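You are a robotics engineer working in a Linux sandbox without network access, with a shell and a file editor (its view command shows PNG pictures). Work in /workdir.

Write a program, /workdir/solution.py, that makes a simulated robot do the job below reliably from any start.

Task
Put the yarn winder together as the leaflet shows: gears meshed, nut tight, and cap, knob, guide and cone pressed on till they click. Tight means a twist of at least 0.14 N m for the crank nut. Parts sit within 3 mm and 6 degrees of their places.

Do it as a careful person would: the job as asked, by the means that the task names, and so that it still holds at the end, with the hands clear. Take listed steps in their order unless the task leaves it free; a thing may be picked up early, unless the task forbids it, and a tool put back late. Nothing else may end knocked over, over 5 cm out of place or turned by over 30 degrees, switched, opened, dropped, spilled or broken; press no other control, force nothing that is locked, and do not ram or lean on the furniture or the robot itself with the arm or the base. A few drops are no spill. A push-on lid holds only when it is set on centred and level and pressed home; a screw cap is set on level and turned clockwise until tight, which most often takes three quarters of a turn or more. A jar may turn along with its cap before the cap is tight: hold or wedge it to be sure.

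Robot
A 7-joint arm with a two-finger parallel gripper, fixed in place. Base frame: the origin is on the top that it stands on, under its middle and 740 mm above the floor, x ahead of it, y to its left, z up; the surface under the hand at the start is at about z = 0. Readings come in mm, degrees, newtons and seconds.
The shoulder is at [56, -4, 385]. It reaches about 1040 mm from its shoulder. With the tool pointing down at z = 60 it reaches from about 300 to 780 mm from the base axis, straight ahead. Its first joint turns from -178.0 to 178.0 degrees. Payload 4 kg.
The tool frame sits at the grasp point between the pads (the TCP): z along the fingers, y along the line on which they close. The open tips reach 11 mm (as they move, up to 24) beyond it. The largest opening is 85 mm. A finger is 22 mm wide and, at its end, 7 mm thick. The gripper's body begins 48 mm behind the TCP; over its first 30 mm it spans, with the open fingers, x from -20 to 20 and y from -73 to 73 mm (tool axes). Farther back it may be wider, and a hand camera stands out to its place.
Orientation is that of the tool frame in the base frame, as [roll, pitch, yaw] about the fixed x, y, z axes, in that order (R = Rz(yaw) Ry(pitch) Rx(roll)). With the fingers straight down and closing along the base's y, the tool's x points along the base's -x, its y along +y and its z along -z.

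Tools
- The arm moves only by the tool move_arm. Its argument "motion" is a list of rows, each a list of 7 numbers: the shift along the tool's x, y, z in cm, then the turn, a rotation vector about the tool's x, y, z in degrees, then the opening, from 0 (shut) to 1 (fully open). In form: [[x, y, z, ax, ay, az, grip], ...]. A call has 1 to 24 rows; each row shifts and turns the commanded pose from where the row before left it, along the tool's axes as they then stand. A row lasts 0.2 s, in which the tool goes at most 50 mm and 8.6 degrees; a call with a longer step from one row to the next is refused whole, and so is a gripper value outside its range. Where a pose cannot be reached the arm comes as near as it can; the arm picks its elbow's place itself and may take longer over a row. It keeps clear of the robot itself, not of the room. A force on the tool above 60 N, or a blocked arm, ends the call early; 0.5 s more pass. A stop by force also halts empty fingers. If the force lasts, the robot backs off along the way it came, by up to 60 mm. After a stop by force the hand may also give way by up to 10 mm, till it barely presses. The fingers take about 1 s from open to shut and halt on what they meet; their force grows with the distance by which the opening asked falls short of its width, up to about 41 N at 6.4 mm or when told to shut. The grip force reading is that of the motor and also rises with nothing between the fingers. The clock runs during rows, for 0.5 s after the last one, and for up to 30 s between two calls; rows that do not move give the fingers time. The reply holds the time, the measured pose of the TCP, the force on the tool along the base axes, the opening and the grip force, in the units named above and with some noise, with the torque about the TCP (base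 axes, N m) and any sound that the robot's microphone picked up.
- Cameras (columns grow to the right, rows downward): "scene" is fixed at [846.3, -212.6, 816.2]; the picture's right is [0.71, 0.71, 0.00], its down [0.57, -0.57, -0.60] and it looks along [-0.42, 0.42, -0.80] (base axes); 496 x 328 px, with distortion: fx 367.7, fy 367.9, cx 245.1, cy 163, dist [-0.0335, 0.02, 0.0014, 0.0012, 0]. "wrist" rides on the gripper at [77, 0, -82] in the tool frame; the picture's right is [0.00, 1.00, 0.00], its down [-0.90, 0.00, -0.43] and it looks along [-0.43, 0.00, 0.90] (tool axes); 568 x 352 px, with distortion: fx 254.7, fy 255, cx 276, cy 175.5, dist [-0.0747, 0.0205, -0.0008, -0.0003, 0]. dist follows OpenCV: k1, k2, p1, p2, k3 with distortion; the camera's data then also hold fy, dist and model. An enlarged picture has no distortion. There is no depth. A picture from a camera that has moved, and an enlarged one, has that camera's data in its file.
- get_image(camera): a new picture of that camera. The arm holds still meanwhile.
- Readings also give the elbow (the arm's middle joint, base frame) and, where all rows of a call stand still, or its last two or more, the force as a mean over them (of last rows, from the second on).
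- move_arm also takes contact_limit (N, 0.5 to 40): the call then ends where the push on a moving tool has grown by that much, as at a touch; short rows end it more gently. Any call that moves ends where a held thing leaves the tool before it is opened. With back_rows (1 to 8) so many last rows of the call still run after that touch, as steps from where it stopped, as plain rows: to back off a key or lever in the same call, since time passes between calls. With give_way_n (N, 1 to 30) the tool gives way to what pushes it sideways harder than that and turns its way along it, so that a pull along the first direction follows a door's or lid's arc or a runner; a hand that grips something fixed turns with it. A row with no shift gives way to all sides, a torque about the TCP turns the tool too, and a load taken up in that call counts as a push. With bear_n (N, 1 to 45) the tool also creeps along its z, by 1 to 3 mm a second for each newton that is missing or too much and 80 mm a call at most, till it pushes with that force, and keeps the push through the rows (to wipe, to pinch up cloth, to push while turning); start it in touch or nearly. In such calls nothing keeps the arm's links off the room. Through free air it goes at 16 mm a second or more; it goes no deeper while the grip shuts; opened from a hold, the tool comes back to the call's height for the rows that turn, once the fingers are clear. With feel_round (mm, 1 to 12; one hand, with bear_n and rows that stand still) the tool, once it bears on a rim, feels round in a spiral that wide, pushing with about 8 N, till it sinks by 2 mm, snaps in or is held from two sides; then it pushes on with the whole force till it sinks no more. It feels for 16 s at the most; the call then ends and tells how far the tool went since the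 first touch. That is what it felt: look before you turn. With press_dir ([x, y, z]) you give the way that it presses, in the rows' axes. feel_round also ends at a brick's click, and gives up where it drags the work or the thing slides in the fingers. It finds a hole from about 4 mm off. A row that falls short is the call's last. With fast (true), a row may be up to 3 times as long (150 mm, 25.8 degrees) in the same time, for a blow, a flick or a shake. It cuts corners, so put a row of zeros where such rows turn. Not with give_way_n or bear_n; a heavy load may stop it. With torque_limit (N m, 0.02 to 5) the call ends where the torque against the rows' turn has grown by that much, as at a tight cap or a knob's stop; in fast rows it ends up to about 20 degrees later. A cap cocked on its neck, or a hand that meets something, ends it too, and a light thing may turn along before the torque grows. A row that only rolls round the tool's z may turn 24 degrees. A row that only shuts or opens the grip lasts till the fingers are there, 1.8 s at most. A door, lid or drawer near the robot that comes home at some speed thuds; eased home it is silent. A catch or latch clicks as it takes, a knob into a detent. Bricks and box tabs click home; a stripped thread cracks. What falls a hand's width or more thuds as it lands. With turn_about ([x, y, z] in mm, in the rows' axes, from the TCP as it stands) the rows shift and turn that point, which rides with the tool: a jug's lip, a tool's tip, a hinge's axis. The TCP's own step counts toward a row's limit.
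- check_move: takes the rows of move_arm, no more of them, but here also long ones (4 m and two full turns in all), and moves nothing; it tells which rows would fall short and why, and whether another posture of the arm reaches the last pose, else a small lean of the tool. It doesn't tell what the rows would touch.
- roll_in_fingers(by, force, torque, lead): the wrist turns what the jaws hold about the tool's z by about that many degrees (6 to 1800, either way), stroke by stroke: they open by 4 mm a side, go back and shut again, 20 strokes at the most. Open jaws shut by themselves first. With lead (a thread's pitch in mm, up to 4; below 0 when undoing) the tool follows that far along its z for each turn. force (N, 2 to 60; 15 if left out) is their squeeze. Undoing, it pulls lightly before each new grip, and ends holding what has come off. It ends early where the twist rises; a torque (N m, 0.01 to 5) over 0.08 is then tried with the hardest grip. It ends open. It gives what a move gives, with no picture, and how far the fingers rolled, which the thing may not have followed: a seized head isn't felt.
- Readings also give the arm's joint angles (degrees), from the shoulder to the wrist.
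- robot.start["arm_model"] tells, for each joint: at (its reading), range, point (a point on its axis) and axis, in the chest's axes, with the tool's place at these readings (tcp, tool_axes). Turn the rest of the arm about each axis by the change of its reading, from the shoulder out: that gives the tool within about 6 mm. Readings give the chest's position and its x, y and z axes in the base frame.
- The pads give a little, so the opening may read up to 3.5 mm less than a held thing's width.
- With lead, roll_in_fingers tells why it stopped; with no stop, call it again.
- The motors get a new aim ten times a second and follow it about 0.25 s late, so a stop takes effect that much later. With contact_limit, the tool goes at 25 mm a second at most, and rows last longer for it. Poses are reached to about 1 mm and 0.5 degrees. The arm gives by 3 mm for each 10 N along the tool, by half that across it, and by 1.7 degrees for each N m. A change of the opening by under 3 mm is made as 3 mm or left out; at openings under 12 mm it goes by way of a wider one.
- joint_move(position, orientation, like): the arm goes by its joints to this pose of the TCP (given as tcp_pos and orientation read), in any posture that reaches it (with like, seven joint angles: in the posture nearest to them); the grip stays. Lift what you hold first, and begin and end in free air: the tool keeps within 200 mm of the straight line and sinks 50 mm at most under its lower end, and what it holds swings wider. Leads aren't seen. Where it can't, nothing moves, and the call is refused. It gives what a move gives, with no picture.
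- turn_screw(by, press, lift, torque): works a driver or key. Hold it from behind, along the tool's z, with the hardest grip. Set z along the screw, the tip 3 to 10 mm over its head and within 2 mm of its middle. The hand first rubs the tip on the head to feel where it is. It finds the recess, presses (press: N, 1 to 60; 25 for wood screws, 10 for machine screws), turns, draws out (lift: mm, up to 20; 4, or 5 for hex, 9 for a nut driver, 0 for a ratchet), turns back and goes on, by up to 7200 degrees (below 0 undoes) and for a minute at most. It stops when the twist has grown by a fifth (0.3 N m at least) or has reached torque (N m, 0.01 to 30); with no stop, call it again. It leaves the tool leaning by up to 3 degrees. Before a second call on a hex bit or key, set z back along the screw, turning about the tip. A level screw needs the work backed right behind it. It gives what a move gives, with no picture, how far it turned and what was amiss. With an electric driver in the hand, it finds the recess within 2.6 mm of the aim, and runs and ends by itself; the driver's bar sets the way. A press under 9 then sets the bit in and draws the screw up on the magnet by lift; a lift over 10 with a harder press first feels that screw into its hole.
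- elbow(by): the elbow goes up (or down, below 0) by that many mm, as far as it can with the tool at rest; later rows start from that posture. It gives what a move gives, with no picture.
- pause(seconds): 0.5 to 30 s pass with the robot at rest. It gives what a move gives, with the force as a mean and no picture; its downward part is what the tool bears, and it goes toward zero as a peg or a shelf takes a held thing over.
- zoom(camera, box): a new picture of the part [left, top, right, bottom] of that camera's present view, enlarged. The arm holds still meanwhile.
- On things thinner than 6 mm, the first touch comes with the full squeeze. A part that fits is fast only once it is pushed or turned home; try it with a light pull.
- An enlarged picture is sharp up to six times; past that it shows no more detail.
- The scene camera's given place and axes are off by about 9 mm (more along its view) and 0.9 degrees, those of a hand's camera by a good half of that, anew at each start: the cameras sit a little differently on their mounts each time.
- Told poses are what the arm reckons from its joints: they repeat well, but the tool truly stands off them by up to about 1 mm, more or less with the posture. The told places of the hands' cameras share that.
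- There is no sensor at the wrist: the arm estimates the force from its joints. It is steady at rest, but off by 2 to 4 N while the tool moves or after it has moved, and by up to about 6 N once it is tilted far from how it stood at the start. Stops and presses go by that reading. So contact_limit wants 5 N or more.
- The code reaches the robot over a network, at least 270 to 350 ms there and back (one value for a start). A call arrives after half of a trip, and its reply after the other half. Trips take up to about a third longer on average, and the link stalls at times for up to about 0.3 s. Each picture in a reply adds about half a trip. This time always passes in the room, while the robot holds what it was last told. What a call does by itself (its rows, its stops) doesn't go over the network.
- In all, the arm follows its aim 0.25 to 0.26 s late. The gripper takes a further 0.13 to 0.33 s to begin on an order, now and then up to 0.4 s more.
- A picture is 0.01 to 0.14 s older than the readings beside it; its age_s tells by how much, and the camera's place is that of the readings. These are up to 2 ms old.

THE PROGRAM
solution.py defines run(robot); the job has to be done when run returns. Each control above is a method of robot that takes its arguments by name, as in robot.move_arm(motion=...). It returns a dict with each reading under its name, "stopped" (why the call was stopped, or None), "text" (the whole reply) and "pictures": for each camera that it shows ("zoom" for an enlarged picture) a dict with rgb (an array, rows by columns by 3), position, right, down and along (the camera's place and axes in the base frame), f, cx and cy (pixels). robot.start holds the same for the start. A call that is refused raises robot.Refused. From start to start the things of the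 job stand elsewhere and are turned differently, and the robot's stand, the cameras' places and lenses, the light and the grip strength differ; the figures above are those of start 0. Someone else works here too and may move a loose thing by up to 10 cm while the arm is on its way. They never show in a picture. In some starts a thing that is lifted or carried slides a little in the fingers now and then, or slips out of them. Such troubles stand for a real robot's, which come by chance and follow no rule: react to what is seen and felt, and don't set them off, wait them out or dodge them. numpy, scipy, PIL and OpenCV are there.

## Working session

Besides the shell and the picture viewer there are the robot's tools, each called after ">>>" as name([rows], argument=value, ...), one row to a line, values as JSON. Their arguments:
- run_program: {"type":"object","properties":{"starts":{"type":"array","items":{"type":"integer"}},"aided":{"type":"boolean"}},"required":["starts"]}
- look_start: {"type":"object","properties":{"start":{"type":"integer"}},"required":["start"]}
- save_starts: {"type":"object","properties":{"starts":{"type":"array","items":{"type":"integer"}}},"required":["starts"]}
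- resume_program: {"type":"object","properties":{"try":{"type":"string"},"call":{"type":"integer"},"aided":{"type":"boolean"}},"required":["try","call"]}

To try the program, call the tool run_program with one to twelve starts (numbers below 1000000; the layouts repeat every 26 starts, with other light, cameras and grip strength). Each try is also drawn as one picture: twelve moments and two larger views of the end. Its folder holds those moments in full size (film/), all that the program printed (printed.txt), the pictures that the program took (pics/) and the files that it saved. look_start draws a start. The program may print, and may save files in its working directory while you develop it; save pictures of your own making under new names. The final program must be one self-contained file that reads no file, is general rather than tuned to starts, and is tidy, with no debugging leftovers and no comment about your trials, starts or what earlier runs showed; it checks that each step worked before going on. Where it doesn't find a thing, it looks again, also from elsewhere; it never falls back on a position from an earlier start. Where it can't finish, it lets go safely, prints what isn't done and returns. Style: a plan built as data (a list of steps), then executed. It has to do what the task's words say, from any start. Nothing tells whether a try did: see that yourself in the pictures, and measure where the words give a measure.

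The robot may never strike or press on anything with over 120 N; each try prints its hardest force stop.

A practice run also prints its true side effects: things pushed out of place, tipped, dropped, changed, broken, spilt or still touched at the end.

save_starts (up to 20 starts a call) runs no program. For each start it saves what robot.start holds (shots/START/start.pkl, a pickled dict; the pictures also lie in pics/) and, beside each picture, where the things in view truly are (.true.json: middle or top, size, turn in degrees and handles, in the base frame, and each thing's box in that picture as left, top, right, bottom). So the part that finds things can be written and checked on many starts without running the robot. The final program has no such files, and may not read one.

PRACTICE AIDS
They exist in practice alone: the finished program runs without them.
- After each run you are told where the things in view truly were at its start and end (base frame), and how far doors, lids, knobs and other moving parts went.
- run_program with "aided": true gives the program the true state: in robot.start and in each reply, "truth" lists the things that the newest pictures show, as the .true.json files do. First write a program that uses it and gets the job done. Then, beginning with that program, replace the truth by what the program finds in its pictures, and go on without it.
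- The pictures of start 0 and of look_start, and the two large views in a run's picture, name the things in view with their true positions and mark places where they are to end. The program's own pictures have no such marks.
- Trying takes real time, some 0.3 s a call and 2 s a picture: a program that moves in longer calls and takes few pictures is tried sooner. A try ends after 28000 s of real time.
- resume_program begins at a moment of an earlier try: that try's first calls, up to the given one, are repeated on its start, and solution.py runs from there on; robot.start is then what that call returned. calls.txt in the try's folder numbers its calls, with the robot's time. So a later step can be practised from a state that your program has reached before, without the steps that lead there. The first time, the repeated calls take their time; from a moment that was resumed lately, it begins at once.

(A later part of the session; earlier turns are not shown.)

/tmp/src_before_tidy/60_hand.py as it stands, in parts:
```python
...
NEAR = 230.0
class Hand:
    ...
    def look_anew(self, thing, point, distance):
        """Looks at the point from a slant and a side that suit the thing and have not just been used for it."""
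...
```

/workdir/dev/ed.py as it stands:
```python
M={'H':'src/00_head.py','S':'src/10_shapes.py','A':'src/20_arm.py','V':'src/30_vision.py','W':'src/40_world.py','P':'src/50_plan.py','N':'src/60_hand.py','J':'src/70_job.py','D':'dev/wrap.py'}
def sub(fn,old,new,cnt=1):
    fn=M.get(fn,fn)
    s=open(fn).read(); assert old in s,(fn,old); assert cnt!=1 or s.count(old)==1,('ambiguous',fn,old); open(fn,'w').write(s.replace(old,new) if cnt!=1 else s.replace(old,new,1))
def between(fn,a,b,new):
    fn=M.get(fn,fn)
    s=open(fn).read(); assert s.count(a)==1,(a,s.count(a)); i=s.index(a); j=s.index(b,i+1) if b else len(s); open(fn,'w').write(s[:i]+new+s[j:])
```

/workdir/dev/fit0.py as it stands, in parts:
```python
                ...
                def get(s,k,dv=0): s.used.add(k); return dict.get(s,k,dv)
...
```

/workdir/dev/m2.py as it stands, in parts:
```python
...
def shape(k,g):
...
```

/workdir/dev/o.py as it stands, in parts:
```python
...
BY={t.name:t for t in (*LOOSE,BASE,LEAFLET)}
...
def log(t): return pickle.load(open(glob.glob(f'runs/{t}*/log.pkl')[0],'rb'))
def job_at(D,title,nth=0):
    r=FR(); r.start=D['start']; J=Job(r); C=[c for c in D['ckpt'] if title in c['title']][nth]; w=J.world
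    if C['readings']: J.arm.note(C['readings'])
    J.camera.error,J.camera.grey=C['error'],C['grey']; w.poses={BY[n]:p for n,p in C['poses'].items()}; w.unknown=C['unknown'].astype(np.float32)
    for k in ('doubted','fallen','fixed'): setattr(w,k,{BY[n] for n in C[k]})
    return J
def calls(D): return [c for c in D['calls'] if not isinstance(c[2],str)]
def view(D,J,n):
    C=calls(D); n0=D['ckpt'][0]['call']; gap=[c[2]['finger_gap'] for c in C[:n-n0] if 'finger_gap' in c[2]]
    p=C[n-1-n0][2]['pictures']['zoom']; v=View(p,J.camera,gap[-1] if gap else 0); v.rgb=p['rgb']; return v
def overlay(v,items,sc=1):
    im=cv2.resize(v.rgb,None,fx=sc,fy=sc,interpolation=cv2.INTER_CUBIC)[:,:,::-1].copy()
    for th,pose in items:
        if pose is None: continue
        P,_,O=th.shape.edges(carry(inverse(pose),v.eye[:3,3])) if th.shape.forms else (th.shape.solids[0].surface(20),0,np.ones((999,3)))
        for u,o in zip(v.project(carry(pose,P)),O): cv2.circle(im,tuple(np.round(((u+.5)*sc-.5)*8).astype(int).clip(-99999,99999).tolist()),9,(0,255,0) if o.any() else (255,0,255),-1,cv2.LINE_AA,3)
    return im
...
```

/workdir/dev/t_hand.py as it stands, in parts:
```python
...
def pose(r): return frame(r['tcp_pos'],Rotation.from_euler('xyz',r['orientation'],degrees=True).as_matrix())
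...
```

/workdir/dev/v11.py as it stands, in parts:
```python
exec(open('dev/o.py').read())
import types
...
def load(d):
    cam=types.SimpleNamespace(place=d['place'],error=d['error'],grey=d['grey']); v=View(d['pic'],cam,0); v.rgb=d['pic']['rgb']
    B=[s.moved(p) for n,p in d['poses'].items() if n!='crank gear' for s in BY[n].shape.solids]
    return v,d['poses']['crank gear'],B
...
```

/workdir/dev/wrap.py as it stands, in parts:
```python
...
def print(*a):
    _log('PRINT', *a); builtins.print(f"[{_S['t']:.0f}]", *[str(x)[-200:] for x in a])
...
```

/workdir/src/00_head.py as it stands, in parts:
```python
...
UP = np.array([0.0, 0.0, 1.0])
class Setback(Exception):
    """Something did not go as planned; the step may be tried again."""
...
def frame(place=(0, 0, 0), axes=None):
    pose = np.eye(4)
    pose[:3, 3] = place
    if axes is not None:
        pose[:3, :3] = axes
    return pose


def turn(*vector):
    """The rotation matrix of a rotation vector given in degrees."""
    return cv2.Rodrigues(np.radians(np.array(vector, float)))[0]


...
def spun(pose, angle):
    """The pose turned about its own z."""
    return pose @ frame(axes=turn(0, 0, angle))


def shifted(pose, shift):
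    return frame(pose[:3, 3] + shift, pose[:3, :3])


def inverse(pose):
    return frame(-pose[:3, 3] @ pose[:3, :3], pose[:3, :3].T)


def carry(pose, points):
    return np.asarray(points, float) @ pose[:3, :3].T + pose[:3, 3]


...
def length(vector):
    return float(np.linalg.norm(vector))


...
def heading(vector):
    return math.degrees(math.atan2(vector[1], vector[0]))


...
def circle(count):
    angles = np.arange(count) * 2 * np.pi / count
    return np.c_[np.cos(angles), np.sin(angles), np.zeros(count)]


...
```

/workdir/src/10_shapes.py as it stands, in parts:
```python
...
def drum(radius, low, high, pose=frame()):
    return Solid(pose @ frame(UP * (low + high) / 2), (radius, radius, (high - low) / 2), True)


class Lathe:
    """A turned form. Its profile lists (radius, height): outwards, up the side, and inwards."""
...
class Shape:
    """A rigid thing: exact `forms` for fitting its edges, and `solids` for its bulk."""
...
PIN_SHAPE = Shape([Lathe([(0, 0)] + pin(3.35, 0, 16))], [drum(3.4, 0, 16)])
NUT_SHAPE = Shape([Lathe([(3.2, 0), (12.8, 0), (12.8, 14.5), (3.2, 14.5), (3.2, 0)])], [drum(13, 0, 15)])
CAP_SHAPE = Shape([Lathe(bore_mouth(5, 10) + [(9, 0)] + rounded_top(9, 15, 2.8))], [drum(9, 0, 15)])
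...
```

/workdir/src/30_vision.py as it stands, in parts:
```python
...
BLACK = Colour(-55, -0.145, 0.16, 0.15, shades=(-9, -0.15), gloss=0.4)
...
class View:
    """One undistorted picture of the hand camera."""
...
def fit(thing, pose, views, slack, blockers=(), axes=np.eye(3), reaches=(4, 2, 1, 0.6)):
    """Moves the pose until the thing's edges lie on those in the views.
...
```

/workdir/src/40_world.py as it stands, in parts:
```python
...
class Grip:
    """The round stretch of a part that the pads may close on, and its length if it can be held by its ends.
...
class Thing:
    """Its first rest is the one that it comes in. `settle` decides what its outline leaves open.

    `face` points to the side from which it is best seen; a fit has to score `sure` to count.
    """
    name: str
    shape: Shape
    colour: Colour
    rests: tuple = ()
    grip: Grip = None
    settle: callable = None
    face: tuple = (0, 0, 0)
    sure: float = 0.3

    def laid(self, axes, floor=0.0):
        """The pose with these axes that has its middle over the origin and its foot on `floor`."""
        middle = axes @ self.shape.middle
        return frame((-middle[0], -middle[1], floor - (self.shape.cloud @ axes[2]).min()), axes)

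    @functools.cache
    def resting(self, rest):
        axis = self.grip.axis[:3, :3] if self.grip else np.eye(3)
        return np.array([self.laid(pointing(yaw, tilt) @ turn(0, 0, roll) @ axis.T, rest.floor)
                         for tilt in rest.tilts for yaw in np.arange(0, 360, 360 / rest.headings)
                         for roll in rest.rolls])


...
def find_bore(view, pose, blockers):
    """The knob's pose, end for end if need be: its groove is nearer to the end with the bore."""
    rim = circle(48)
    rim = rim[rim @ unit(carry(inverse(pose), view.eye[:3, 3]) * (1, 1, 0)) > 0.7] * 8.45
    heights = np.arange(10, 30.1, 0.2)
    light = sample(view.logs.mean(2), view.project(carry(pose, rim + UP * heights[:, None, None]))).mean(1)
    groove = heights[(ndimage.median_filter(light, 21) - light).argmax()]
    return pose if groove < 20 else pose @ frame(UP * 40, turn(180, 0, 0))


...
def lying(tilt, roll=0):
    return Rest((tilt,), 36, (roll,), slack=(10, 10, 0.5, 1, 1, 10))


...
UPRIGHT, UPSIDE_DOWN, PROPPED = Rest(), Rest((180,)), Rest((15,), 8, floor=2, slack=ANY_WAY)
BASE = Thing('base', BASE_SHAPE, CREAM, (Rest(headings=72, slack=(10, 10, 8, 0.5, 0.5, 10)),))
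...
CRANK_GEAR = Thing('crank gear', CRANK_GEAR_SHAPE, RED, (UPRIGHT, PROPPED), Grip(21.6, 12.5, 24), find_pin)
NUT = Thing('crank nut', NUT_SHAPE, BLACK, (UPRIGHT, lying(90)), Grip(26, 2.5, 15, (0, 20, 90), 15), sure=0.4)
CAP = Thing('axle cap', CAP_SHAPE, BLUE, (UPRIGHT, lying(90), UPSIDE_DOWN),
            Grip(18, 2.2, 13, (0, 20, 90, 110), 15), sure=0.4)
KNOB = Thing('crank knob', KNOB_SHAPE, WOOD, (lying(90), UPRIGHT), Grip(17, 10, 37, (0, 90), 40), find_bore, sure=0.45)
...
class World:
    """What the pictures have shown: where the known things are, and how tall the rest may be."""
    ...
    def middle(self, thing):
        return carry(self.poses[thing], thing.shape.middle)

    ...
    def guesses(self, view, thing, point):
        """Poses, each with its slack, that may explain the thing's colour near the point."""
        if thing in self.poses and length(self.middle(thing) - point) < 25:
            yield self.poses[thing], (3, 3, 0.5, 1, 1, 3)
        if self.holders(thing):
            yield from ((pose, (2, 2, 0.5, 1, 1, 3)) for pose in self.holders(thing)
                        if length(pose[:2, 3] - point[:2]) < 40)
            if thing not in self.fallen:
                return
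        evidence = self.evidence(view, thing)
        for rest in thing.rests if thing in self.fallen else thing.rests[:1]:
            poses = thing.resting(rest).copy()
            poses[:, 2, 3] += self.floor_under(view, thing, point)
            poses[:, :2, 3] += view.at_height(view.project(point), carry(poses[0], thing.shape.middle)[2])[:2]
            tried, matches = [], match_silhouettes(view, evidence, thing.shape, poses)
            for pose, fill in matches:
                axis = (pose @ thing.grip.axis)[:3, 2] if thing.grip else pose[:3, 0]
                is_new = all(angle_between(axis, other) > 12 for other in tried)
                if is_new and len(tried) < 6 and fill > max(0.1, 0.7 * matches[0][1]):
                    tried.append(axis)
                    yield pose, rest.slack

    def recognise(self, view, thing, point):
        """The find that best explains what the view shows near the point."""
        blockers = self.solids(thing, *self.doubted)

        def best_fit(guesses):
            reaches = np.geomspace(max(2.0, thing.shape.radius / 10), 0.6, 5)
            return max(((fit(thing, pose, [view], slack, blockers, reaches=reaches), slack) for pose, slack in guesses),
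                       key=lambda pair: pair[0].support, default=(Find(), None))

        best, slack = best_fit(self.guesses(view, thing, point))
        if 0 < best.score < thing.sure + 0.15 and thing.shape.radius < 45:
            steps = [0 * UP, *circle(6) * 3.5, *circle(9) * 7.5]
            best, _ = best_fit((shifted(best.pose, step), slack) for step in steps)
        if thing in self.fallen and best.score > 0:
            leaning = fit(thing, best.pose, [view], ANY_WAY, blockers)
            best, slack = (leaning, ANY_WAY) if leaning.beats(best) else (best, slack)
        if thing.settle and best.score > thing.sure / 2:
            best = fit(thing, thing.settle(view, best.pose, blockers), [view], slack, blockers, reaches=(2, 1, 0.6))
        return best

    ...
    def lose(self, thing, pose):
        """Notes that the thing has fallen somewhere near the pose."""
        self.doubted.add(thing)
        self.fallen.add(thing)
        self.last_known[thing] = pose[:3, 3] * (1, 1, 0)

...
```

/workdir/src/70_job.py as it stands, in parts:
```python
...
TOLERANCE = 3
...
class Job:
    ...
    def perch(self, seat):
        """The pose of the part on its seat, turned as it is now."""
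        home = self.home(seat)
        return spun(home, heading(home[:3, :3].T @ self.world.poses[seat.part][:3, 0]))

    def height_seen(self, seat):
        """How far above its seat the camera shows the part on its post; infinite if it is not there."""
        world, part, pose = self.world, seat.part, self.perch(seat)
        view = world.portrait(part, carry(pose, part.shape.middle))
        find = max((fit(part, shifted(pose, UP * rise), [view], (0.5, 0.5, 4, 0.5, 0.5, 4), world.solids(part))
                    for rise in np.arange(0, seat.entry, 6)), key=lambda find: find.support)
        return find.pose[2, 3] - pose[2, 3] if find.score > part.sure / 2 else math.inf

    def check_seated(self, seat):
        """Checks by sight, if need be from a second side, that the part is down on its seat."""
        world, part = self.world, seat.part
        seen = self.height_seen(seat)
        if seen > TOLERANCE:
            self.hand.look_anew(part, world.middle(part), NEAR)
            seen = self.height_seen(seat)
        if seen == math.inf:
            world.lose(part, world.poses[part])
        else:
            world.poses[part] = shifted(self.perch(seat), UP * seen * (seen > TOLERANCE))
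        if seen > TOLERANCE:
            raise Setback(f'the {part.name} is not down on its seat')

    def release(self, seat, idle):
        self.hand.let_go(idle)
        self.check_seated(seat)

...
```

View /workdir/out/a.png

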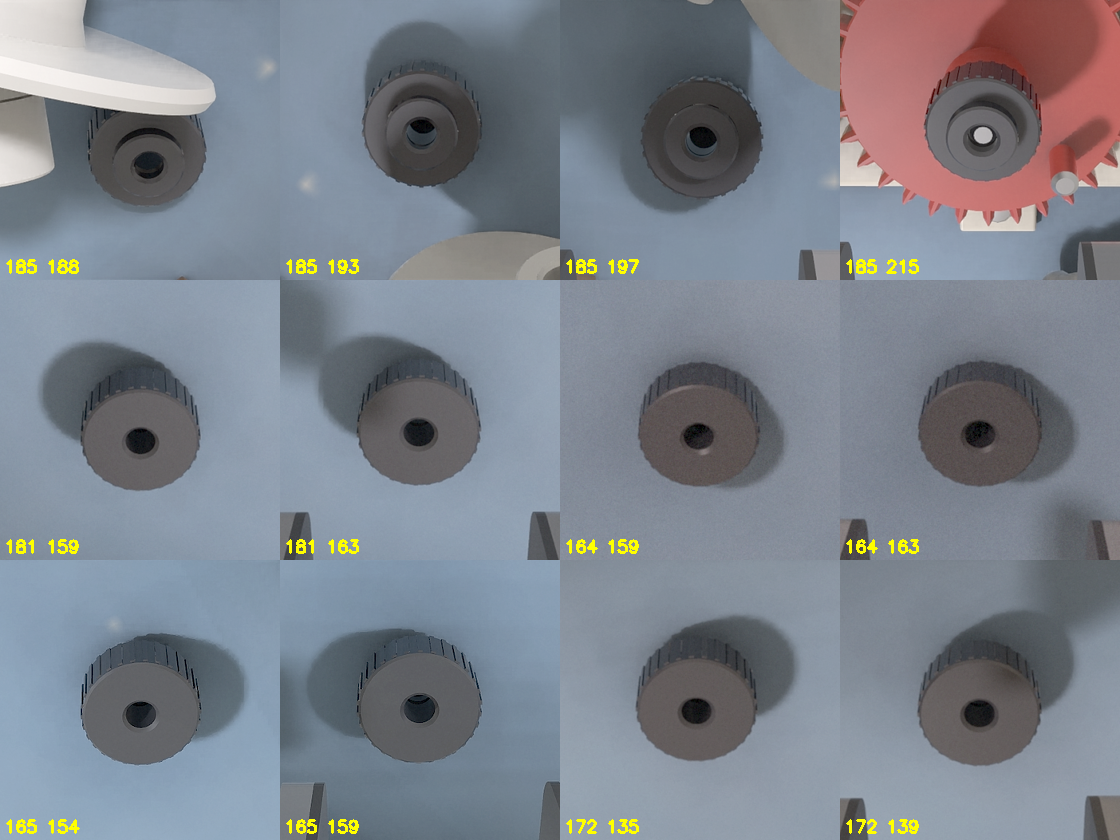

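```bash
cd /workdir && cat > /tmp/a.py <<'E'
exec(open('dev/o.py').read())
import re
def nut(rc,hc,R=12.8,H=14.5,ch=0):
    prof=[(3.2,0),(rc,0),(rc,hc),(R,hc),(R,H),(3.2,H),(3.2,0)]
    return replace(NUT,shape=Shape([Lathe(prof)],[drum(13,0,15)]))
items=[]
for t,ns in (('034_start185',(193,197)),('034_start183',(186,192)),('033_start164',(159,163)),('033_start165',(154,)),('033_start172',(135,))):
    D=log(t); J=job_at(D,'',-1)
    for n in ns:
        v=view(D,J,n); pose=[f[2] for f in D['fits'] if f[0]==n and 'nut' in f[1]][0]
        tr=[x for x in calls(D)[n-1][2]['truth'] if x['name']=='crank nut'][0]
        flip=pose@frame(UP*15,turn(180,0,0)); 
        cands=[flip] if tr['tilt']>170 else [pose] if tr['tilt']<10 else [pose,flip]
        items.append((v,[shifted(c,(np.array(tr['centre'])-carry(c,(0,0,7.5)))*(1,1,0)*(tr['tilt']==90)) for c in cands])); print(t,n,tr['size'],tr['tilt'],tr['yaw'])
def ev(th): return [max((fit(th,c,[v],(3,3,.5,1,1,10)) for c in cs),key=lambda f:f.support) for v,cs in items]
print('old',[round(f.score,2) for f in ev(NUT)])
for rc in (7.5,8,8.5):
    for hc in (2.5,3,3.5,4):
        print(rc,hc,[round(f.score,2) for f in ev(nut(rc,hc))])
th=nut(8,3,H=15); F=ev(th); print('H15',[round(f.score,2) for f in F])
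ims=[]
for (v,_),f in zip(items,F):
    v.rgb=np.uint8(255*(v.rgb/255.)**0.6); im=overlay(v,[(th,f.pose)]); h,w=im.shape[:2]; ims.append(cv2.resize(im[:,w//2-h//2:][:,:h],(300,300)))
mont(ims,4,'out/a.png')
E
OMP_NUM_THREADS=1 python3 /tmp/a.py | sed 's/np.float64//g;s/[()]//g'; sed -n '/DROP yarn/,$p' /tmp/181.txt | head -24
```

```text
034_start185 193 [26.0, 26.0, 15.0] 180 15.0
034_start185 197 [26.0, 26.0, 15.0] 180 15.0
034_start183 186 [26.0, 26.0, 15.0] 90 -128.0
034_start183 192 [26.0, 26.0, 15.0] 90 -128.0
033_start164 159 [26.0, 26.0, 15.0] 0 -4.0
033_start164 163 [26.0, 26.0, 15.0] 0 -4.0
033_start165 154 [26.0, 26.0, 15.0] 0 87.0
033_start172 135 [26.0, 26.0, 15.0] 0 136.0
old [0.67, 0.73, 0.4, 0.13, 0.56, 0.59, 0.61, 0.63]
7.5 2.5 [0.63, 0.64, 0.43, 0.2, 0.64, 0.64, 0.64, 0.64]
7.5 3 [0.63, 0.65, 0.41, 0.2, 0.66, 0.66, 0.68, 0.66]
7.5 3.5 [0.64, 0.63, 0.43, 0.23, 0.68, 0.67, 0.69, 0.68]
7.5 4 [0.64, 0.63, 0.43, 0.29, 0.7, 0.67, 0.71, 0.68]
8 2.5 [0.64, 0.69, 0.44, 0.21, 0.64, 0.64, 0.64, 0.64]
8 3 [0.65, 0.69, 0.46, 0.2, 0.66, 0.66, 0.68, 0.66]
8 3.5 [0.64, 0.68, 0.44, 0.25, 0.68, 0.67, 0.69, 0.68]
8 4 [0.63, 0.67, 0.41, 0.3, 0.7, 0.67, 0.71, 0.68]
8.5 2.5 [0.57, 0.55, 0.41, 0.19, 0.64, 0.64, 0.64, 0.64]
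8.5 3 [0.56, 0.57, 0.41, 0.2, 0.66, 0.66, 0.68, 0.66]
8.5 3.5 [0.56, 0.59, 0.43, 0.26, 0.68, 0.67, 0.69, 0.68]
8.5 4 [0.55, 0.6, 0.42, 0.27, 0.7, 0.67, 0.71, 0.68]
H15 [0.64, 0.69, 0.44, 0.2, 0.64, 0.64, 0.65, 0.65]
[1114.7 #427] DROP yarn guide [-98.6  11.7  52.8]
[1118.2 #429] PRINT press in the guide: the yarn guide slipped out of the fingers
[1123.6 #433] recognise yarn guide [309.  376.6  38.5] s=0.22 sup=1 at [320.2 289.1   8. ] tilt 90.0 err [  11.2  -97.9 -199. ] ttilt 48
[1123.6 #434] recognise yarn guide [309.  248.8  38.5] s=0.19 sup=6 at [331.3 274.2   8. ] tilt 89.6 err [  22.3 -112.8 -199. ] ttilt 48
[1133.0 #438] recognise yarn guide [251.2 321.8  38.5] s=0.32 sup=16 at [269.8 321.2  69.5] tilt 2.4 err [  30.8    2.2 -137.5] ttilt 48
[1148.3 #442] recognise yarn guide [269.8 321.2  69.5] s=0.21 sup=-2 at [257.  387.7   8. ] tilt 90.0 err [ -24.    78.7 -173. ] ttilt 49
[1148.3 #444] recognise yarn guide [248.2 413.1  38.5] s=0.18 sup=-6 at [256.8 389.4  69.5] tilt 0.2 err [ -24.2   80.4 -111.5] ttilt 49
[1148.3 #445] recognise yarn guide [269.5 306.6  38.5] s=0.25 sup=5 at [251.3 378.7   8. ] tilt 90.2 err [ -29.7   69.7 -173. ] ttilt 49
[1159.1 #449] recognise yarn guide [302.9 318.8  38.5] s=0.13 sup=-15 at [229.4 315.5  24. ] tilt 90.0 err [-110.6   -4.5 -252. ] ttilt 48
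[1159.1 #450] recognise yarn guide [135.7 321.8  38.5] s=0.11 sup=-13 at [180.7 329.    8.4] tilt 82.5 err [-159.3    9.  -267.6] ttilt 48
[1168.3 #454] recognise yarn guide [269.5 352.2  38.5] s=0.19 sup=-2 at [312.4 282.7   8. ] tilt 90.0 err [  41.4 -108.3 -268. ] ttilt 48
[1168.3 #455] recognise yarn guide [634.4 276.2  38.5] s=0.39 sup=16 at [727.4 240.6   8. ] tilt 90.3 err [ 456.4 -150.4 -268. ] ttilt 48
[1183.7 #459] recognise yarn guide [727.4 240.6   8. ] s=0.13 sup=8 at [785.4 301.2   8. ] tilt 90.0 err [  74.4   64.2 -111. ] ttilt 49
[1183.7 #461] recognise yarn guide [701.3 215.4  38.5] s=0.29 sup=11 at [763.8 278.4   8. ] tilt 89.9 err [  52.8   41.4 -111. ] ttilt 49
[1183.7 #462] recognise yarn guide [756.1 267.1  38.5] s=0.29 sup=6 at [762.9 285.5  28. ] tilt 90.0 err [ 51.9  48.5 -91. ] ttilt 49
[1195.6 #466] recognise yarn guide [765.9 273.2  69.4] s=0.17 sup=-6 at [755.6 237.5  28. ] tilt 90.0 err [  19.6   63.5 -187. ] ttilt 52
[1195.6 #467] recognise yarn guide [540.2 233.6  38.5] s=0.34 sup=11 at [458.4 266.3   8. ] tilt 90.1 err [-277.6   92.3 -207. ] ttilt 52
[1202.4 #470] recognise yarn guide [458.4 266.3   8. ] s=0.33 sup=20 at [398.1 267.3  35.9] tilt 90.0 err [-74.9   2.3 -83.1] ttilt 48
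[1202.4 #471] PRINT press in the guide: the yarn guide cannot be made out
[1209.2 #474] recognise yarn guide [398.1 267.3  35.9] s=0.30 sup=14 at [396.8 176.3  24. ] tilt 90.1 err [  -2.2 -104.7 -123. ] ttilt 48
[1209.2 #476] recognise yarn guide [400.3 206.3  38.5] s=0.27 sup=7 at [403.3 251.5  71.5] tilt 7.4 err [  4.3 -29.5 -75.5] ttilt 48
[1209.2 #477] recognise yarn guide [628.4 273.2  38.5] s=0.32 sup=10 at [711.3 261.    8. ] tilt 90.1 err [ 312.3  -20.  -139. ] ttilt 48
[1220.8 #480] recognise yarn guide [711.3 261.    8. ] s=0.30 sup=11 at [700.1 262.1  89.5] tilt 2.6 err [  4.1   1.1 -29.5] ttilt 48
[1220.8 #482] recognise yarn guide [661.8 261.   38.5] s=0.14 sup=7 at [746.9 292.5   8. ] tilt 90.1 err [  50.9   31.5 -111. ] ttilt 48
```

View /workdir/out/a.png

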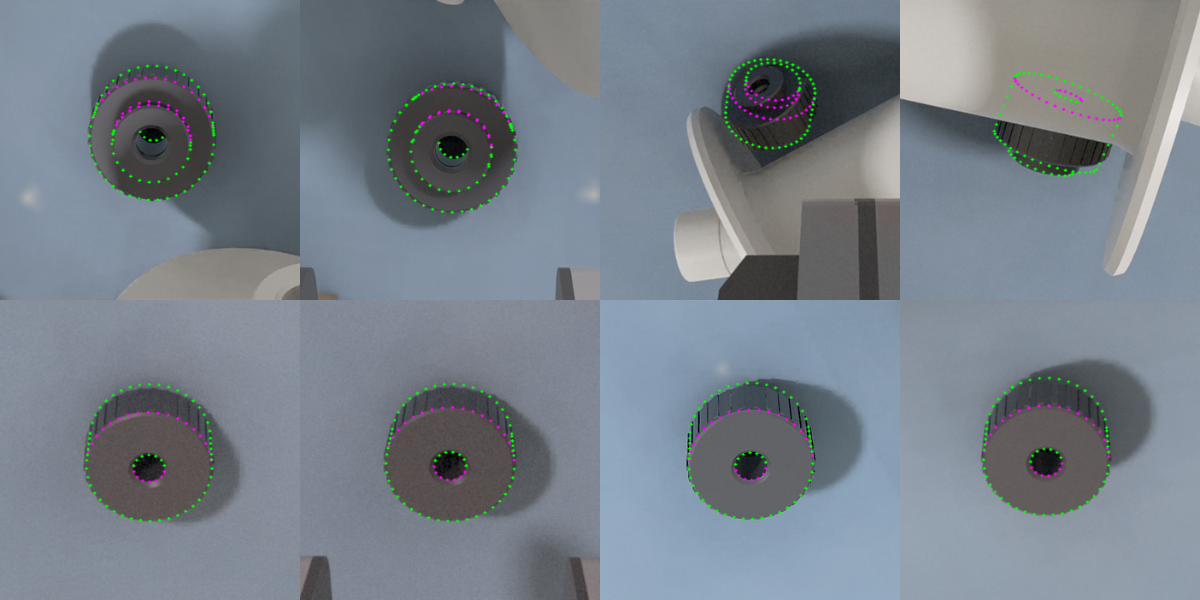

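```bash
cd /workdir && cat > /tmp/b.py <<'E'
exec(open('dev/o.py').read())
import re,types
items=[]
for f in sorted(glob.glob('runs/034*/log.pkl')+glob.glob('runs/03[13]*/log.pkl')):
    D=pickle.load(open(f,'rb')); J=job_at(D,'',-1); cs=calls(D)
    if D['ckpt'][0]['call']: continue
    for n,nm,pose,score,err in D['fits']:
        if nm!='crank nut' or pose is None: continue
        tr=[x for x in cs[n-1][2].get('truth',[]) if x['name']=='crank nut']
        if not tr or length(carry(pose,(0,0,7.5))-tr[0]['centre'])>6 or tr[0]['centre'][2]>20: continue
        v=view(D,J,n); items.append(dict(f=f.split('/')[1],n=n,pic=cs[n-1][2]['pictures']['zoom'],gap=max(0,2*abs(carry(inverse(v.tool),v.hand[0].corners)[:,1]).min()),place=J.camera.place,error=err,grey=J.camera.grey,pose=pose,truth=tr[0]))
pickle.dump(items,open('out/nuts.pkl','wb')); print(len(items),[(i['f'][-3:],i['n'],i['truth']['tilt']) for i in items if i['truth']['tilt']>10])
E
OMP_NUM_THREADS=1 python3 /tmp/b.py; cat > /tmp/a.py <<'E'
exec(open('dev/o.py').read())
import types
I=pickle.load(open('out/nuts.pkl','rb')); I=[i for k,i in enumerate(I) if i['truth']['tilt']>10 or k%3==0]
for d in I: d['v']=View(d['pic'],types.SimpleNamespace(place=d['place'],error=d['error'],grey=d['grey']),d['gap'])
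def nut(prof): return replace(NUT,shape=Shape([Lathe(prof)],[drum(13,0,15)]))
P={'old':[(3.2,0),(12.8,0),(12.8,14.5),(3.2,14.5),(3.2,0)],
 'a':[(3.2,0),(8,0),(8,3.5),(12.8,3.5),(12.8,14.5),(3.2,14.5),(3.2,0)],
 'b':[(3.2,0),(8,0),(8,4),(12.8,4),(12.8,14.5),(3.2,14.5),(3.2,0)],
 'c':[(3.9,0),(7.8,0),(7.8,3.8),(12.8,3.8),(12.8,14.7),(3.2,14.7),(3.2,.7),(3.9,0)],
 'd':[(3.2,0),(7.8,0),(7.8,4.5),(12.8,4.5),(12.8,14.7),(3.2,14.7),(3.2,0)],
}
for k,p in P.items():
    th=nut(p); R={0:[],180:[],90:[]}
    for d in I:
        a=d['pose']; b=a@frame(UP*15,turn(180,0,0)); t=90*round(d['truth']['tilt']/90)
        F=[fit(th,c,[d['v']],(10,10,.5,.3,.3,10) if t!=90 else (10,10,.5,1,1,10),reaches=(2,1.5,1,.8,.6)) for c in (a,b)]
        if t==180: F=F[::-1]
        R[t].append((F[0].score,F[0].support,F[1].score,F[1].support,length(carry(F[0].pose,(0,0,7.5))[:2]-d['truth']['centre'][:2])))
    U=np.array(R[0]); print(k,'up',U.mean(0),'min margin',(U[:,1]-U[:,3]).min().round(1),'minscore',U[:,0].min().round(2),'| down',np.array(R[180])[:,[0,1,3]].round(1).tolist(),'| side',np.array(R[90])[:,[1,3]].round(0).tolist())
E
OMP_NUM_THREADS=1 python3 /tmp/a.py
```

```text
102 [('180', 331, 180), ('180', 334, 180), ('180', 338, 180), ('183', 186, 90), ('183', 192, 90), ('183', 248, 90), ('183', 252, 90), ('183', 308, 90), ('183', 311, 90), ('183', 316, 90), ('185', 185, 180), ('185', 188, 180), ('185', 193, 180), ('185', 197, 180)]
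old up [ 0.58 30.96  0.58 26.25  0.9 ] min margin 1.6 minscore 0.45 | down [[0.6, 28.4, 31.1], [0.4, 14.7, 17.8], [0.5, 20.5, 26.5], [0.6, 25.7, 26.5], [0.5, 22.9, 25.6], [0.7, 33.4, 38.9], [0.7, 37.2, 42.0]] | side [[15.0, 9.0], [-5.0, -1.0], [21.0, 15.0], [-5.0, -1.0], [14.0, 15.0], [11.0, 9.0], [20.0, 17.0]]
a up [ 0.66 36.12  0.4  20.39  0.9 ] min margin 8.6 minscore 0.48 | down [[0.6, 45.7, 36.5], [0.5, 34.5, 23.7], [0.7, 49.9, 33.7], [0.6, 39.7, 28.9], [0.5, 33.9, 25.6], [0.6, 47.8, 41.4], [0.7, 51.5, 40.2]] | side [[20.0, 26.0], [-2.0, -8.0], [14.0, 37.0], [-6.0, -4.0], [11.0, 20.0], [7.0, 21.0], [21.0, 25.0]]
b up [ 0.68 37.74  0.36 15.94  0.87] min margin 10.0 minscore 0.47 | down [[0.7, 49.1, 39.8], [0.5, 34.0, 22.5], [0.7, 48.5, 36.3], [0.6, 38.0, 29.4], [0.5, 32.2, 26.9], [0.6, 46.2, 41.7], [0.7, 49.8, 40.4]] | side [[18.0, 21.0], [-6.0, -7.0], [15.0, 36.0], [-6.0, -0.0], [11.0, 20.0], [6.0, 22.0], [24.0, 24.0]]
c up [ 0.66 36.57  0.35 15.85  0.91] min margin 8.2 minscore 0.47 | down [[0.4, 21.6, 37.2], [0.5, 36.2, 23.4], [0.6, 53.6, 33.8], [0.6, 43.7, 29.7], [0.5, 38.8, 26.3], [0.6, 52.4, 42.2], [0.7, 53.1, 41.7]] | side [[19.0, 24.0], [-7.0, -8.0], [15.0, 39.0], [-7.0, -4.0], [12.0, 21.0], [9.0, 22.0], [21.0, 23.0]]
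d up [ 0.68 38.1   0.32 11.05  0.89] min margin 14.9 minscore 0.45 | down [[0.4, 19.3, 43.5], [0.5, 32.0, 25.9], [0.6, 46.4, 36.6], [0.6, 37.3, 29.7], [0.5, 31.5, 26.4], [0.7, 48.8, 41.5], [0.6, 45.6, 40.7]] | side [[19.0, 18.0], [-7.0, -6.0], [15.0, 35.0], [-5.0, 2.0], [11.0, 19.0], [6.0, 19.0], [27.0, 24.0]]
```

```bash
cd /workdir && python3 - <<'E'
import sys; sys.path.insert(0,'dev')
from ed import *
sub('S',"NUT_SHAPE = Shape([Lathe([(3.2, 0), (12.8, 0), (12.8, 14.5), (3.2, 14.5), (3.2, 0)])], [drum(13, 0, 15)])",
"NUT_SHAPE = Shape([Lathe([(3.2, 0), (8, 0), (8, 3.5), (12.8, 3.5), (12.8, 14.5), (3.2, 14.5), (3.2, 0)])],\n                  [drum(13, 0, 15)])")
sub('W',"NUT = Thing('crank nut', NUT_SHAPE, BLACK, (UPRIGHT, lying(90)), Grip(26, 2.5, 15, (0, 20, 90), 15), sure=0.4)",
"NUT = Thing('crank nut', NUT_SHAPE, BLACK, (UPRIGHT, lying(90), UPSIDE_DOWN),\n            Grip(26, 2.5, 15, (0, 20, 90), 15), sure=0.4)")
sub('W',"""            yield self.poses[thing], (3, 3, 0.5, 1, 1, 3)
""","""            yield self.poses[thing], (3, 3, 0.5, 1, 1, 3)
            if thing in self.fallen and UPSIDE_DOWN in thing.rests:
                yield thing.end_for_end(self.poses[thing]), (3, 3, 0.5, 1, 1, 3)
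""")
sub('W',"""    @functools.cache
    def resting(""","""    def end_for_end(self, pose):
        return pose @ frame(2 * self.shape.middle, turn(180, 0, 0))

    @functools.cache
    def resting(""")
sub('W',"return pose if groove < 20 else pose @ frame(UP * 40, turn(180, 0, 0))","return pose if groove < 20 else KNOB.end_for_end(pose)")
between('J',"    def check_seated(self, seat):","    def release(",'''    def check_seated(self, seat):
        """Checks by sight, if need be from a second side, that the part is on its seat."""
        world, part = self.world, seat.part
        seen = self.height_seen(seat)
        if abs(seen) > TOLERANCE:
            self.hand.look_anew(part, world.middle(part), NEAR)
            seen = self.height_seen(seat)
        world.poses[part] = self.perch(seat)
        if seen == math.inf:
            world.lose(part, world.poses[part])
            raise Setback(f'the {part.name} is not on its post')
        if abs(seen) > TOLERANCE:
            world.poses[part] = shifted(world.poses[part], UP * seen)
            raise Setback(f'the {part.name} is {seen:.0f} mm off its seat')

''')
E
cat > /tmp/a.py <<'E'
exec(open('dev/o.py').read())
print(NUT.shape.middle,CAP.shape.middle,KNOB.shape.middle)
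D=log('034_start180'); J=job_at(D,'calib'); W=J.world; ims=[]
for n in (7,12,42,60):
    v=view(D,J,n) if n>7 else None
    if v is None: continue
    t=time.time()
    G=list(W.guesses(v,BASE,W.middle(BASE)))
    for p,s in G:
        f=fit(BASE,p,[v],s,[],reaches=np.geomspace(BASE.shape.radius/10,.6,5)); print(n,p[:3,3],round(heading(p[:3,0])),'->',f.pose[:3,3],round(heading(f.pose[:3,0]),1),round(f.score,2))
    f=W.recognise(v,BASE,W.middle(BASE)); ims.append(overlay(v,[(BASE,f.pose)])); print(time.time()-t)
mont(ims,2,'out/a.png')
E
OMP_NUM_THREADS=1 python3 /tmp/a.py
```

```text
[0.  0.  7.5] [0.05 0.   7.5 ] [ 0.  0. 20.]
12 [ 288.69 -385.62   -0.  ] -94 -> [ 292.37 -381.14   -0.02] -91.4 0.25
12 [ 288.41 -385.6     0.  ] -95 -> [ 290.67 -381.96    0.22] -95.0 0.2
12 [ 290.24 -364.78    0.  ] 85 -> [ 288.36 -365.32    9.2 ] 89.4 0.13
12 [ 285.75 -385.01    0.  ] -110 -> [ 291.32 -385.46   -8.2 ] -108.0 0.16
12 [ 289.69 -373.23    0.  ] 70 -> [ 295.87 -376.12   -3.43] 69.6 0.2
12 [ 294.37 -377.56    0.  ] -80 -> [ 293.98 -376.18   -1.26] -83.8 0.3
12 [ 290.74 -356.98    0.  ] 100 -> [ 288.98 -350.8     8.83] 94.2 0.15
1.2326929569244385
42 [ 288.69 -385.62   -0.  ] -94 -> [ 295.06 -382.62    0.02] -90.3 0.29
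42 [ 290.24 -364.78    0.  ] 85 -> [ 292.99 -366.22    3.4 ] 89.6 0.13
42 [ 287.51 -385.48    0.  ] -100 -> [ 292.55 -381.03   -2.62] -98.2 0.22
42 [ 292.86 -373.84    0.  ] 70 -> [ 295.72 -376.21   -1.63] 71.5 0.22
42 [ 290.24 -385.6     0.  ] -85 -> [ 291.85 -384.89    3.33] -85.1 0.24
42 [ 284.87 -393.13    0.  ] -115 -> [ 284.85 -393.93   -4.12] -114.6 0.14
42 [ 287.51 -364.89    0.  ] 100 -> [ 290.93 -354.77    4.34] 95.4 0.14
1.1733744144439697
60 [ 288.69 -385.62   -0.  ] -94 -> [ 292.83 -380.8    -0.18] -91.2 0.32
60 [ 294.96 -356.65    0.  ] 85 -> [ 295.73 -346.2     4.42] 89.2 0.2
60 [ 290.67 -365.64    0.  ] -95 -> [ 290.54 -367.73    4.43] -94.6 0.19
60 [ 296.75 -349.01   -0.  ] 100 -> [ 300.86 -343.14   15.99] 100.2 0.13
60 [ 300.38 -369.6    -0.  ] -80 -> [ 298.67 -367.27    9.08] -80.6 0.23
60 [ 273.3  -389.14    0.  ] -110 -> [ 277.82 -383.24    9.72] -112.9 0.15
60 [ 280.45 -369.5     0.  ] 70 -> [ 278.15 -375.99   -9.72] 68.1 0.13
1.2701025009155273
```

View /workdir/out/a.png

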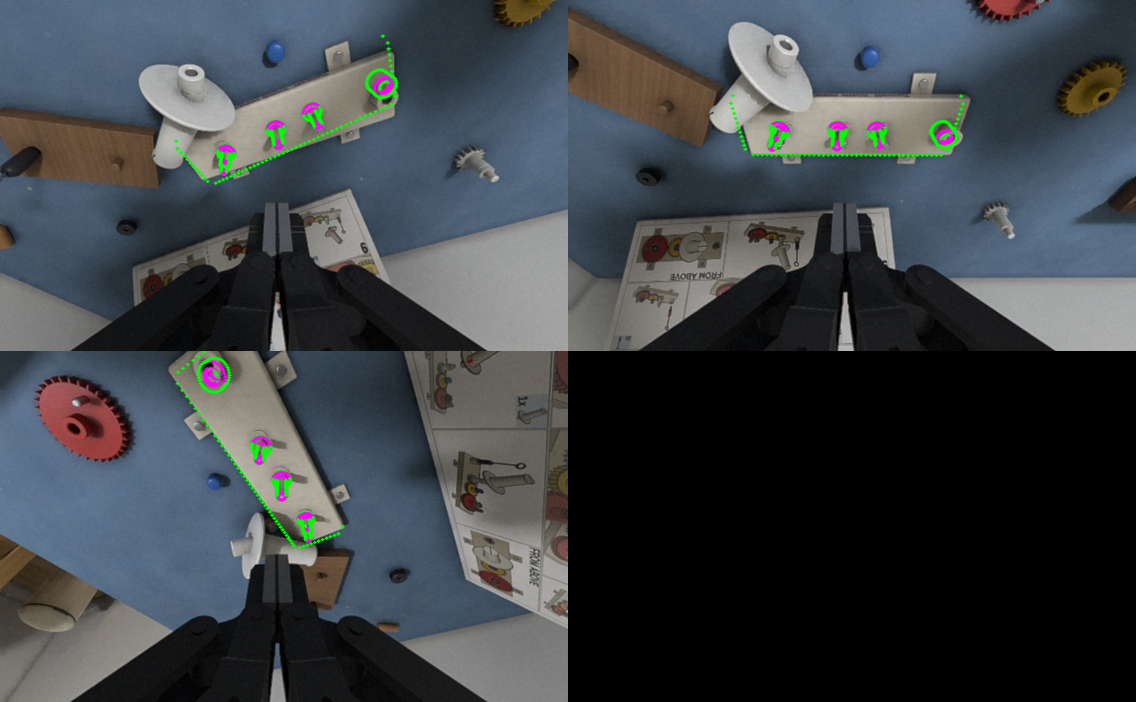

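```bash
cd /workdir && cat > /tmp/b.py <<'E'
exec(open('dev/o.py').read())
items=[]
for f in sorted(glob.glob('runs/02[234]*/log.pkl')+glob.glob('runs/03[0134]*/log.pkl')):
    D=pickle.load(open(f,'rb'))
    if D['ckpt'][0]['call'] or len(D['ckpt'])<3: continue
    J=job_at(D,'calib'); cs=calls(D); n0,n1=D['ckpt'][1]['call'],D['ckpt'][2]['call']
    for n,nm,pose,score,err in D['fits']:
        if nm=='base' and n0<n<=n1: items.append(dict(f=f.split('/')[1],n=n,pic=cs[n-1][2]['pictures']['zoom'],place=J.camera.place,grey=J.camera.grey,poses=D['ckpt'][1]['poses'],score=score,true=D['ckpt'][2]['poses']['base']))
pickle.dump(items,open('out/bases.pkl','wb')); S=np.array([i['score'] for i in items]); print(len(items),np.percentile(S,[0,5,10,25,50,100]),[(i['f'][-3:],i['n'],round(float(i['score']),2)) for i in items if i['score']<.42])
E
OMP_NUM_THREADS=1 python3 /tmp/b.py
cat > /tmp/a.py <<'E'
exec(open('dev/o.py').read())
import types
I=[i for i in pickle.load(open('out/bases.pkl','rb')) if i['score']<.42]
for d in I:
    cam=types.SimpleNamespace(place=d['place'],error=frame(),grey=d['grey']); v=View(d['pic'],cam,0); W=World(cam); W.poses={BY[n]:p for n,p in d['poses'].items()}
    best=W.recognise(v,BASE,W.middle(BASE)); R=np.geomspace(BASE.shape.radius/10,.6,5); out=[]
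    for sc,slack in ((1,BASE.rests[0].slack),(2,BASE.rests[0].slack),(2,(3,3,.5,1,1,3))):
        t=time.time(); f=max((fit(BASE,shifted(best.pose,s*sc),[v],slack,[],reaches=R) for s in [0*UP,*circle(6)*3.5,*circle(9)*7.5]),key=lambda f:f.support); out.append(round(float(f.score),2))
    print(d['f'][-3:],d['n'],round(best.score,2),out,(f.pose-d['true'])[:3,3],round(time.time()-t,1))
E
OMP_NUM_THREADS=1 python3 /tmp/a.py
```

```text
255 [0.29 0.44 0.47 0.51 0.54 0.61] [('t91', 18, 0.32), ('152', 18, 0.37), ('176', 21, 0.42), ('180', 12, 0.3), ('180', 30, 0.39), ('180', 42, 0.29), ('180', 48, 0.3), ('180', 60, 0.32), ('180', 78, 0.31), ('180', 84, 0.3)]
t91 18 0.32 [0.52, 0.52, 0.52] [ 5.25  2.38 -4.81] 1.4
152 18 0.37 [0.56, 0.56, 0.53] [-4.33 -4.72  1.37] 1.2
176 21 0.42 [0.55, 0.55, 0.52] [-3.16  5.29 -1.72] 1.2
180 12 0.3 [0.35, 0.34, 0.33] [ 2.45 -1.11 -1.26] 1.2
180 30 0.39 [0.54, 0.54, 0.53] [-1.17  0.56  0.39] 1.3
180 42 0.29 [0.53, 0.53, 0.52] [-0.4  -1.06  0.46] 1.2
180 48 0.3 [0.33, 0.33, 0.32] [ 0.71 -0.68  2.81] 1.3
180 60 0.32 [0.5, 0.51, 0.53] [-1.06  0.87  0.2 ] 1.3
180 78 0.31 [0.35, 0.35, 0.35] [ 0.46 -0.71  2.79] 1.3
180 84 0.3 [0.54, 0.54, 0.53] [-0.65 -1.    0.66] 1.6
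```

```bash
cd /workdir && python3 - <<'E'
import sys; sys.path.insert(0,'dev')
from ed import *
sub('W',"""        if 0 < best.score < thing.sure + 0.15 and thing.shape.radius < 45:
            steps = [0 * UP, *circle(6) * 3.5, *circle(9) * 7.5]
            best, _ = best_fit((shifted(best.pose, step), slack) for step in steps)
""","""        if 0 < best.score < thing.sure + 0.15 and (thing.shape.radius < 45 or thing is BASE):
            steps = [0 * UP, *circle(6) * 3.5, *circle(9) * 7.5]
            spins = (-5, 0, 5) if thing is BASE else (0,)
            best, _ = best_fit((shifted(spun(best.pose, spin), step), slack) for step in steps for spin in spins)
""")
E
cat > /tmp/a.py <<'E'
exec(open('dev/o.py').read())
import types
I=[i for i in pickle.load(open('out/bases.pkl','rb')) if i['score']<.45]
for d in I:
    cam=types.SimpleNamespace(place=d['place'],error=frame(),grey=d['grey']); v=View(d['pic'],cam,0); W=World(cam); W.poses={BY[n]:p for n,p in d['poses'].items()}
    t=time.time(); f=W.recognise(v,BASE,W.middle(BASE))
    print(d['f'][-3:],d['n'],round(d['score'],2),round(f.score,2),(f.pose-d['true'])[:3,3],round(time.time()-t,1))
E
OMP_NUM_THREADS=1 python3 /tmp/a.py; python3 - <<'E'
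import glob,re
R=[]
for f in sorted(glob.glob('/workdir/runs/02[234]*/log.txt')+glob.glob('/workdir/runs/03[0134]*/log.txt')):
    t=open(f).read().split('===== calibrate')[0]
    S=[(float(m.group(1)),[float(x) for x in m.group(2).split()]) for m in re.finditer(r'recognise base.* s=(\S+) .* at \[(.*?)\]',t)]
    if not S: continue
    b=max(S); far=[s for s,p in S if abs(p[0]-b[1][0])+abs(p[1]-b[1][1])>60]
    R.append((round(b[0]-max(far+[0]),2),b[0],f.split('/')[3][4:]))
print(sorted(R)[:12])
E
```

```text
t11 14 0.44 0.49 [2.55 4.04 5.09] 0.6
t22 19 0.44 0.55 [-0.9  -6.49 -4.9 ] 4.4
t24 25 0.42 0.57 [-0.56  2.16  0.33] 4.5
129 13 0.44 0.51 [ 0.27  2.2  -8.  ] 4.4
t91 18 0.32 0.52 [ 5.4   2.16 -3.82] 4.5
152 18 0.37 0.56 [-1.28 -2.47  7.02] 4.3
154 12 0.44 0.44 [-0.74  0.42 -0.01] 4.4
164 25 0.44 0.52 [5.96 0.79 8.39] 4.3
176 21 0.42 0.55 [-0.58  6.89  2.8 ] 4.3
180 12 0.3 0.52 [-1.63 -0.87  1.73] 4.4
180 30 0.39 0.53 [-1.17  0.46  0.36] 4.6
180 42 0.29 0.52 [-0.39 -1.06  0.45] 4.4
180 48 0.3 0.54 [-1.6  -0.6   1.14] 4.5
180 60 0.32 0.53 [-1.06  0.83  0.18] 4.5
180 78 0.31 0.52 [-1.73 -0.91  1.7 ] 4.6
180 84 0.3 0.53 [-0.54 -1.04  0.54] 4.4
[(0.01, 0.3, 'start180'), (0.07, 0.3, 'start154'), (0.1, 0.41, 'start129'), (0.11, 0.46, 'start112'), (0.14, 0.41, 'start178'), (0.15, 0.39, 'start80'), (0.15, 0.42, 'start151'), (0.16, 0.41, 'start6'), (0.16, 0.41, 'start8'), (0.16, 0.48, 'start176'), (0.18, 0.44, 'start24'), (0.19, 0.53, 'start85')]
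```

```bash
cd /workdir && ls && ls runs | tail -5 && wc -l src/*.py && cat dev/build.sh && awk 'length > 120' src/*.py | head
```

```text
__pycache__
dev
out
pics
runs
shots
solution.py
src
start0
034_start181
034_start183
034_start184
034_start185
034_start187
  105 src/00_head.py
  247 src/10_shapes.py
  145 src/20_arm.py
  268 src/30_vision.py
  404 src/40_world.py
  279 src/50_plan.py
  174 src/60_hand.py
  339 src/70_job.py
 1961 total
#!/bin/sh
# build.sh [final|drop [parts]]
cd /workdir; cat src/*.py > solution.py
[ "$1" = final ] || cat dev/wrap.py >> solution.py
[ "$1" = drop ] && cat dev/drop.py >> solution.py && [ -n "$2" ] && echo "_WHICH = '$2'" >> solution.py
python3 -m py_compile solution.py && python3 -c "import solution" && wc -l solution.py
```

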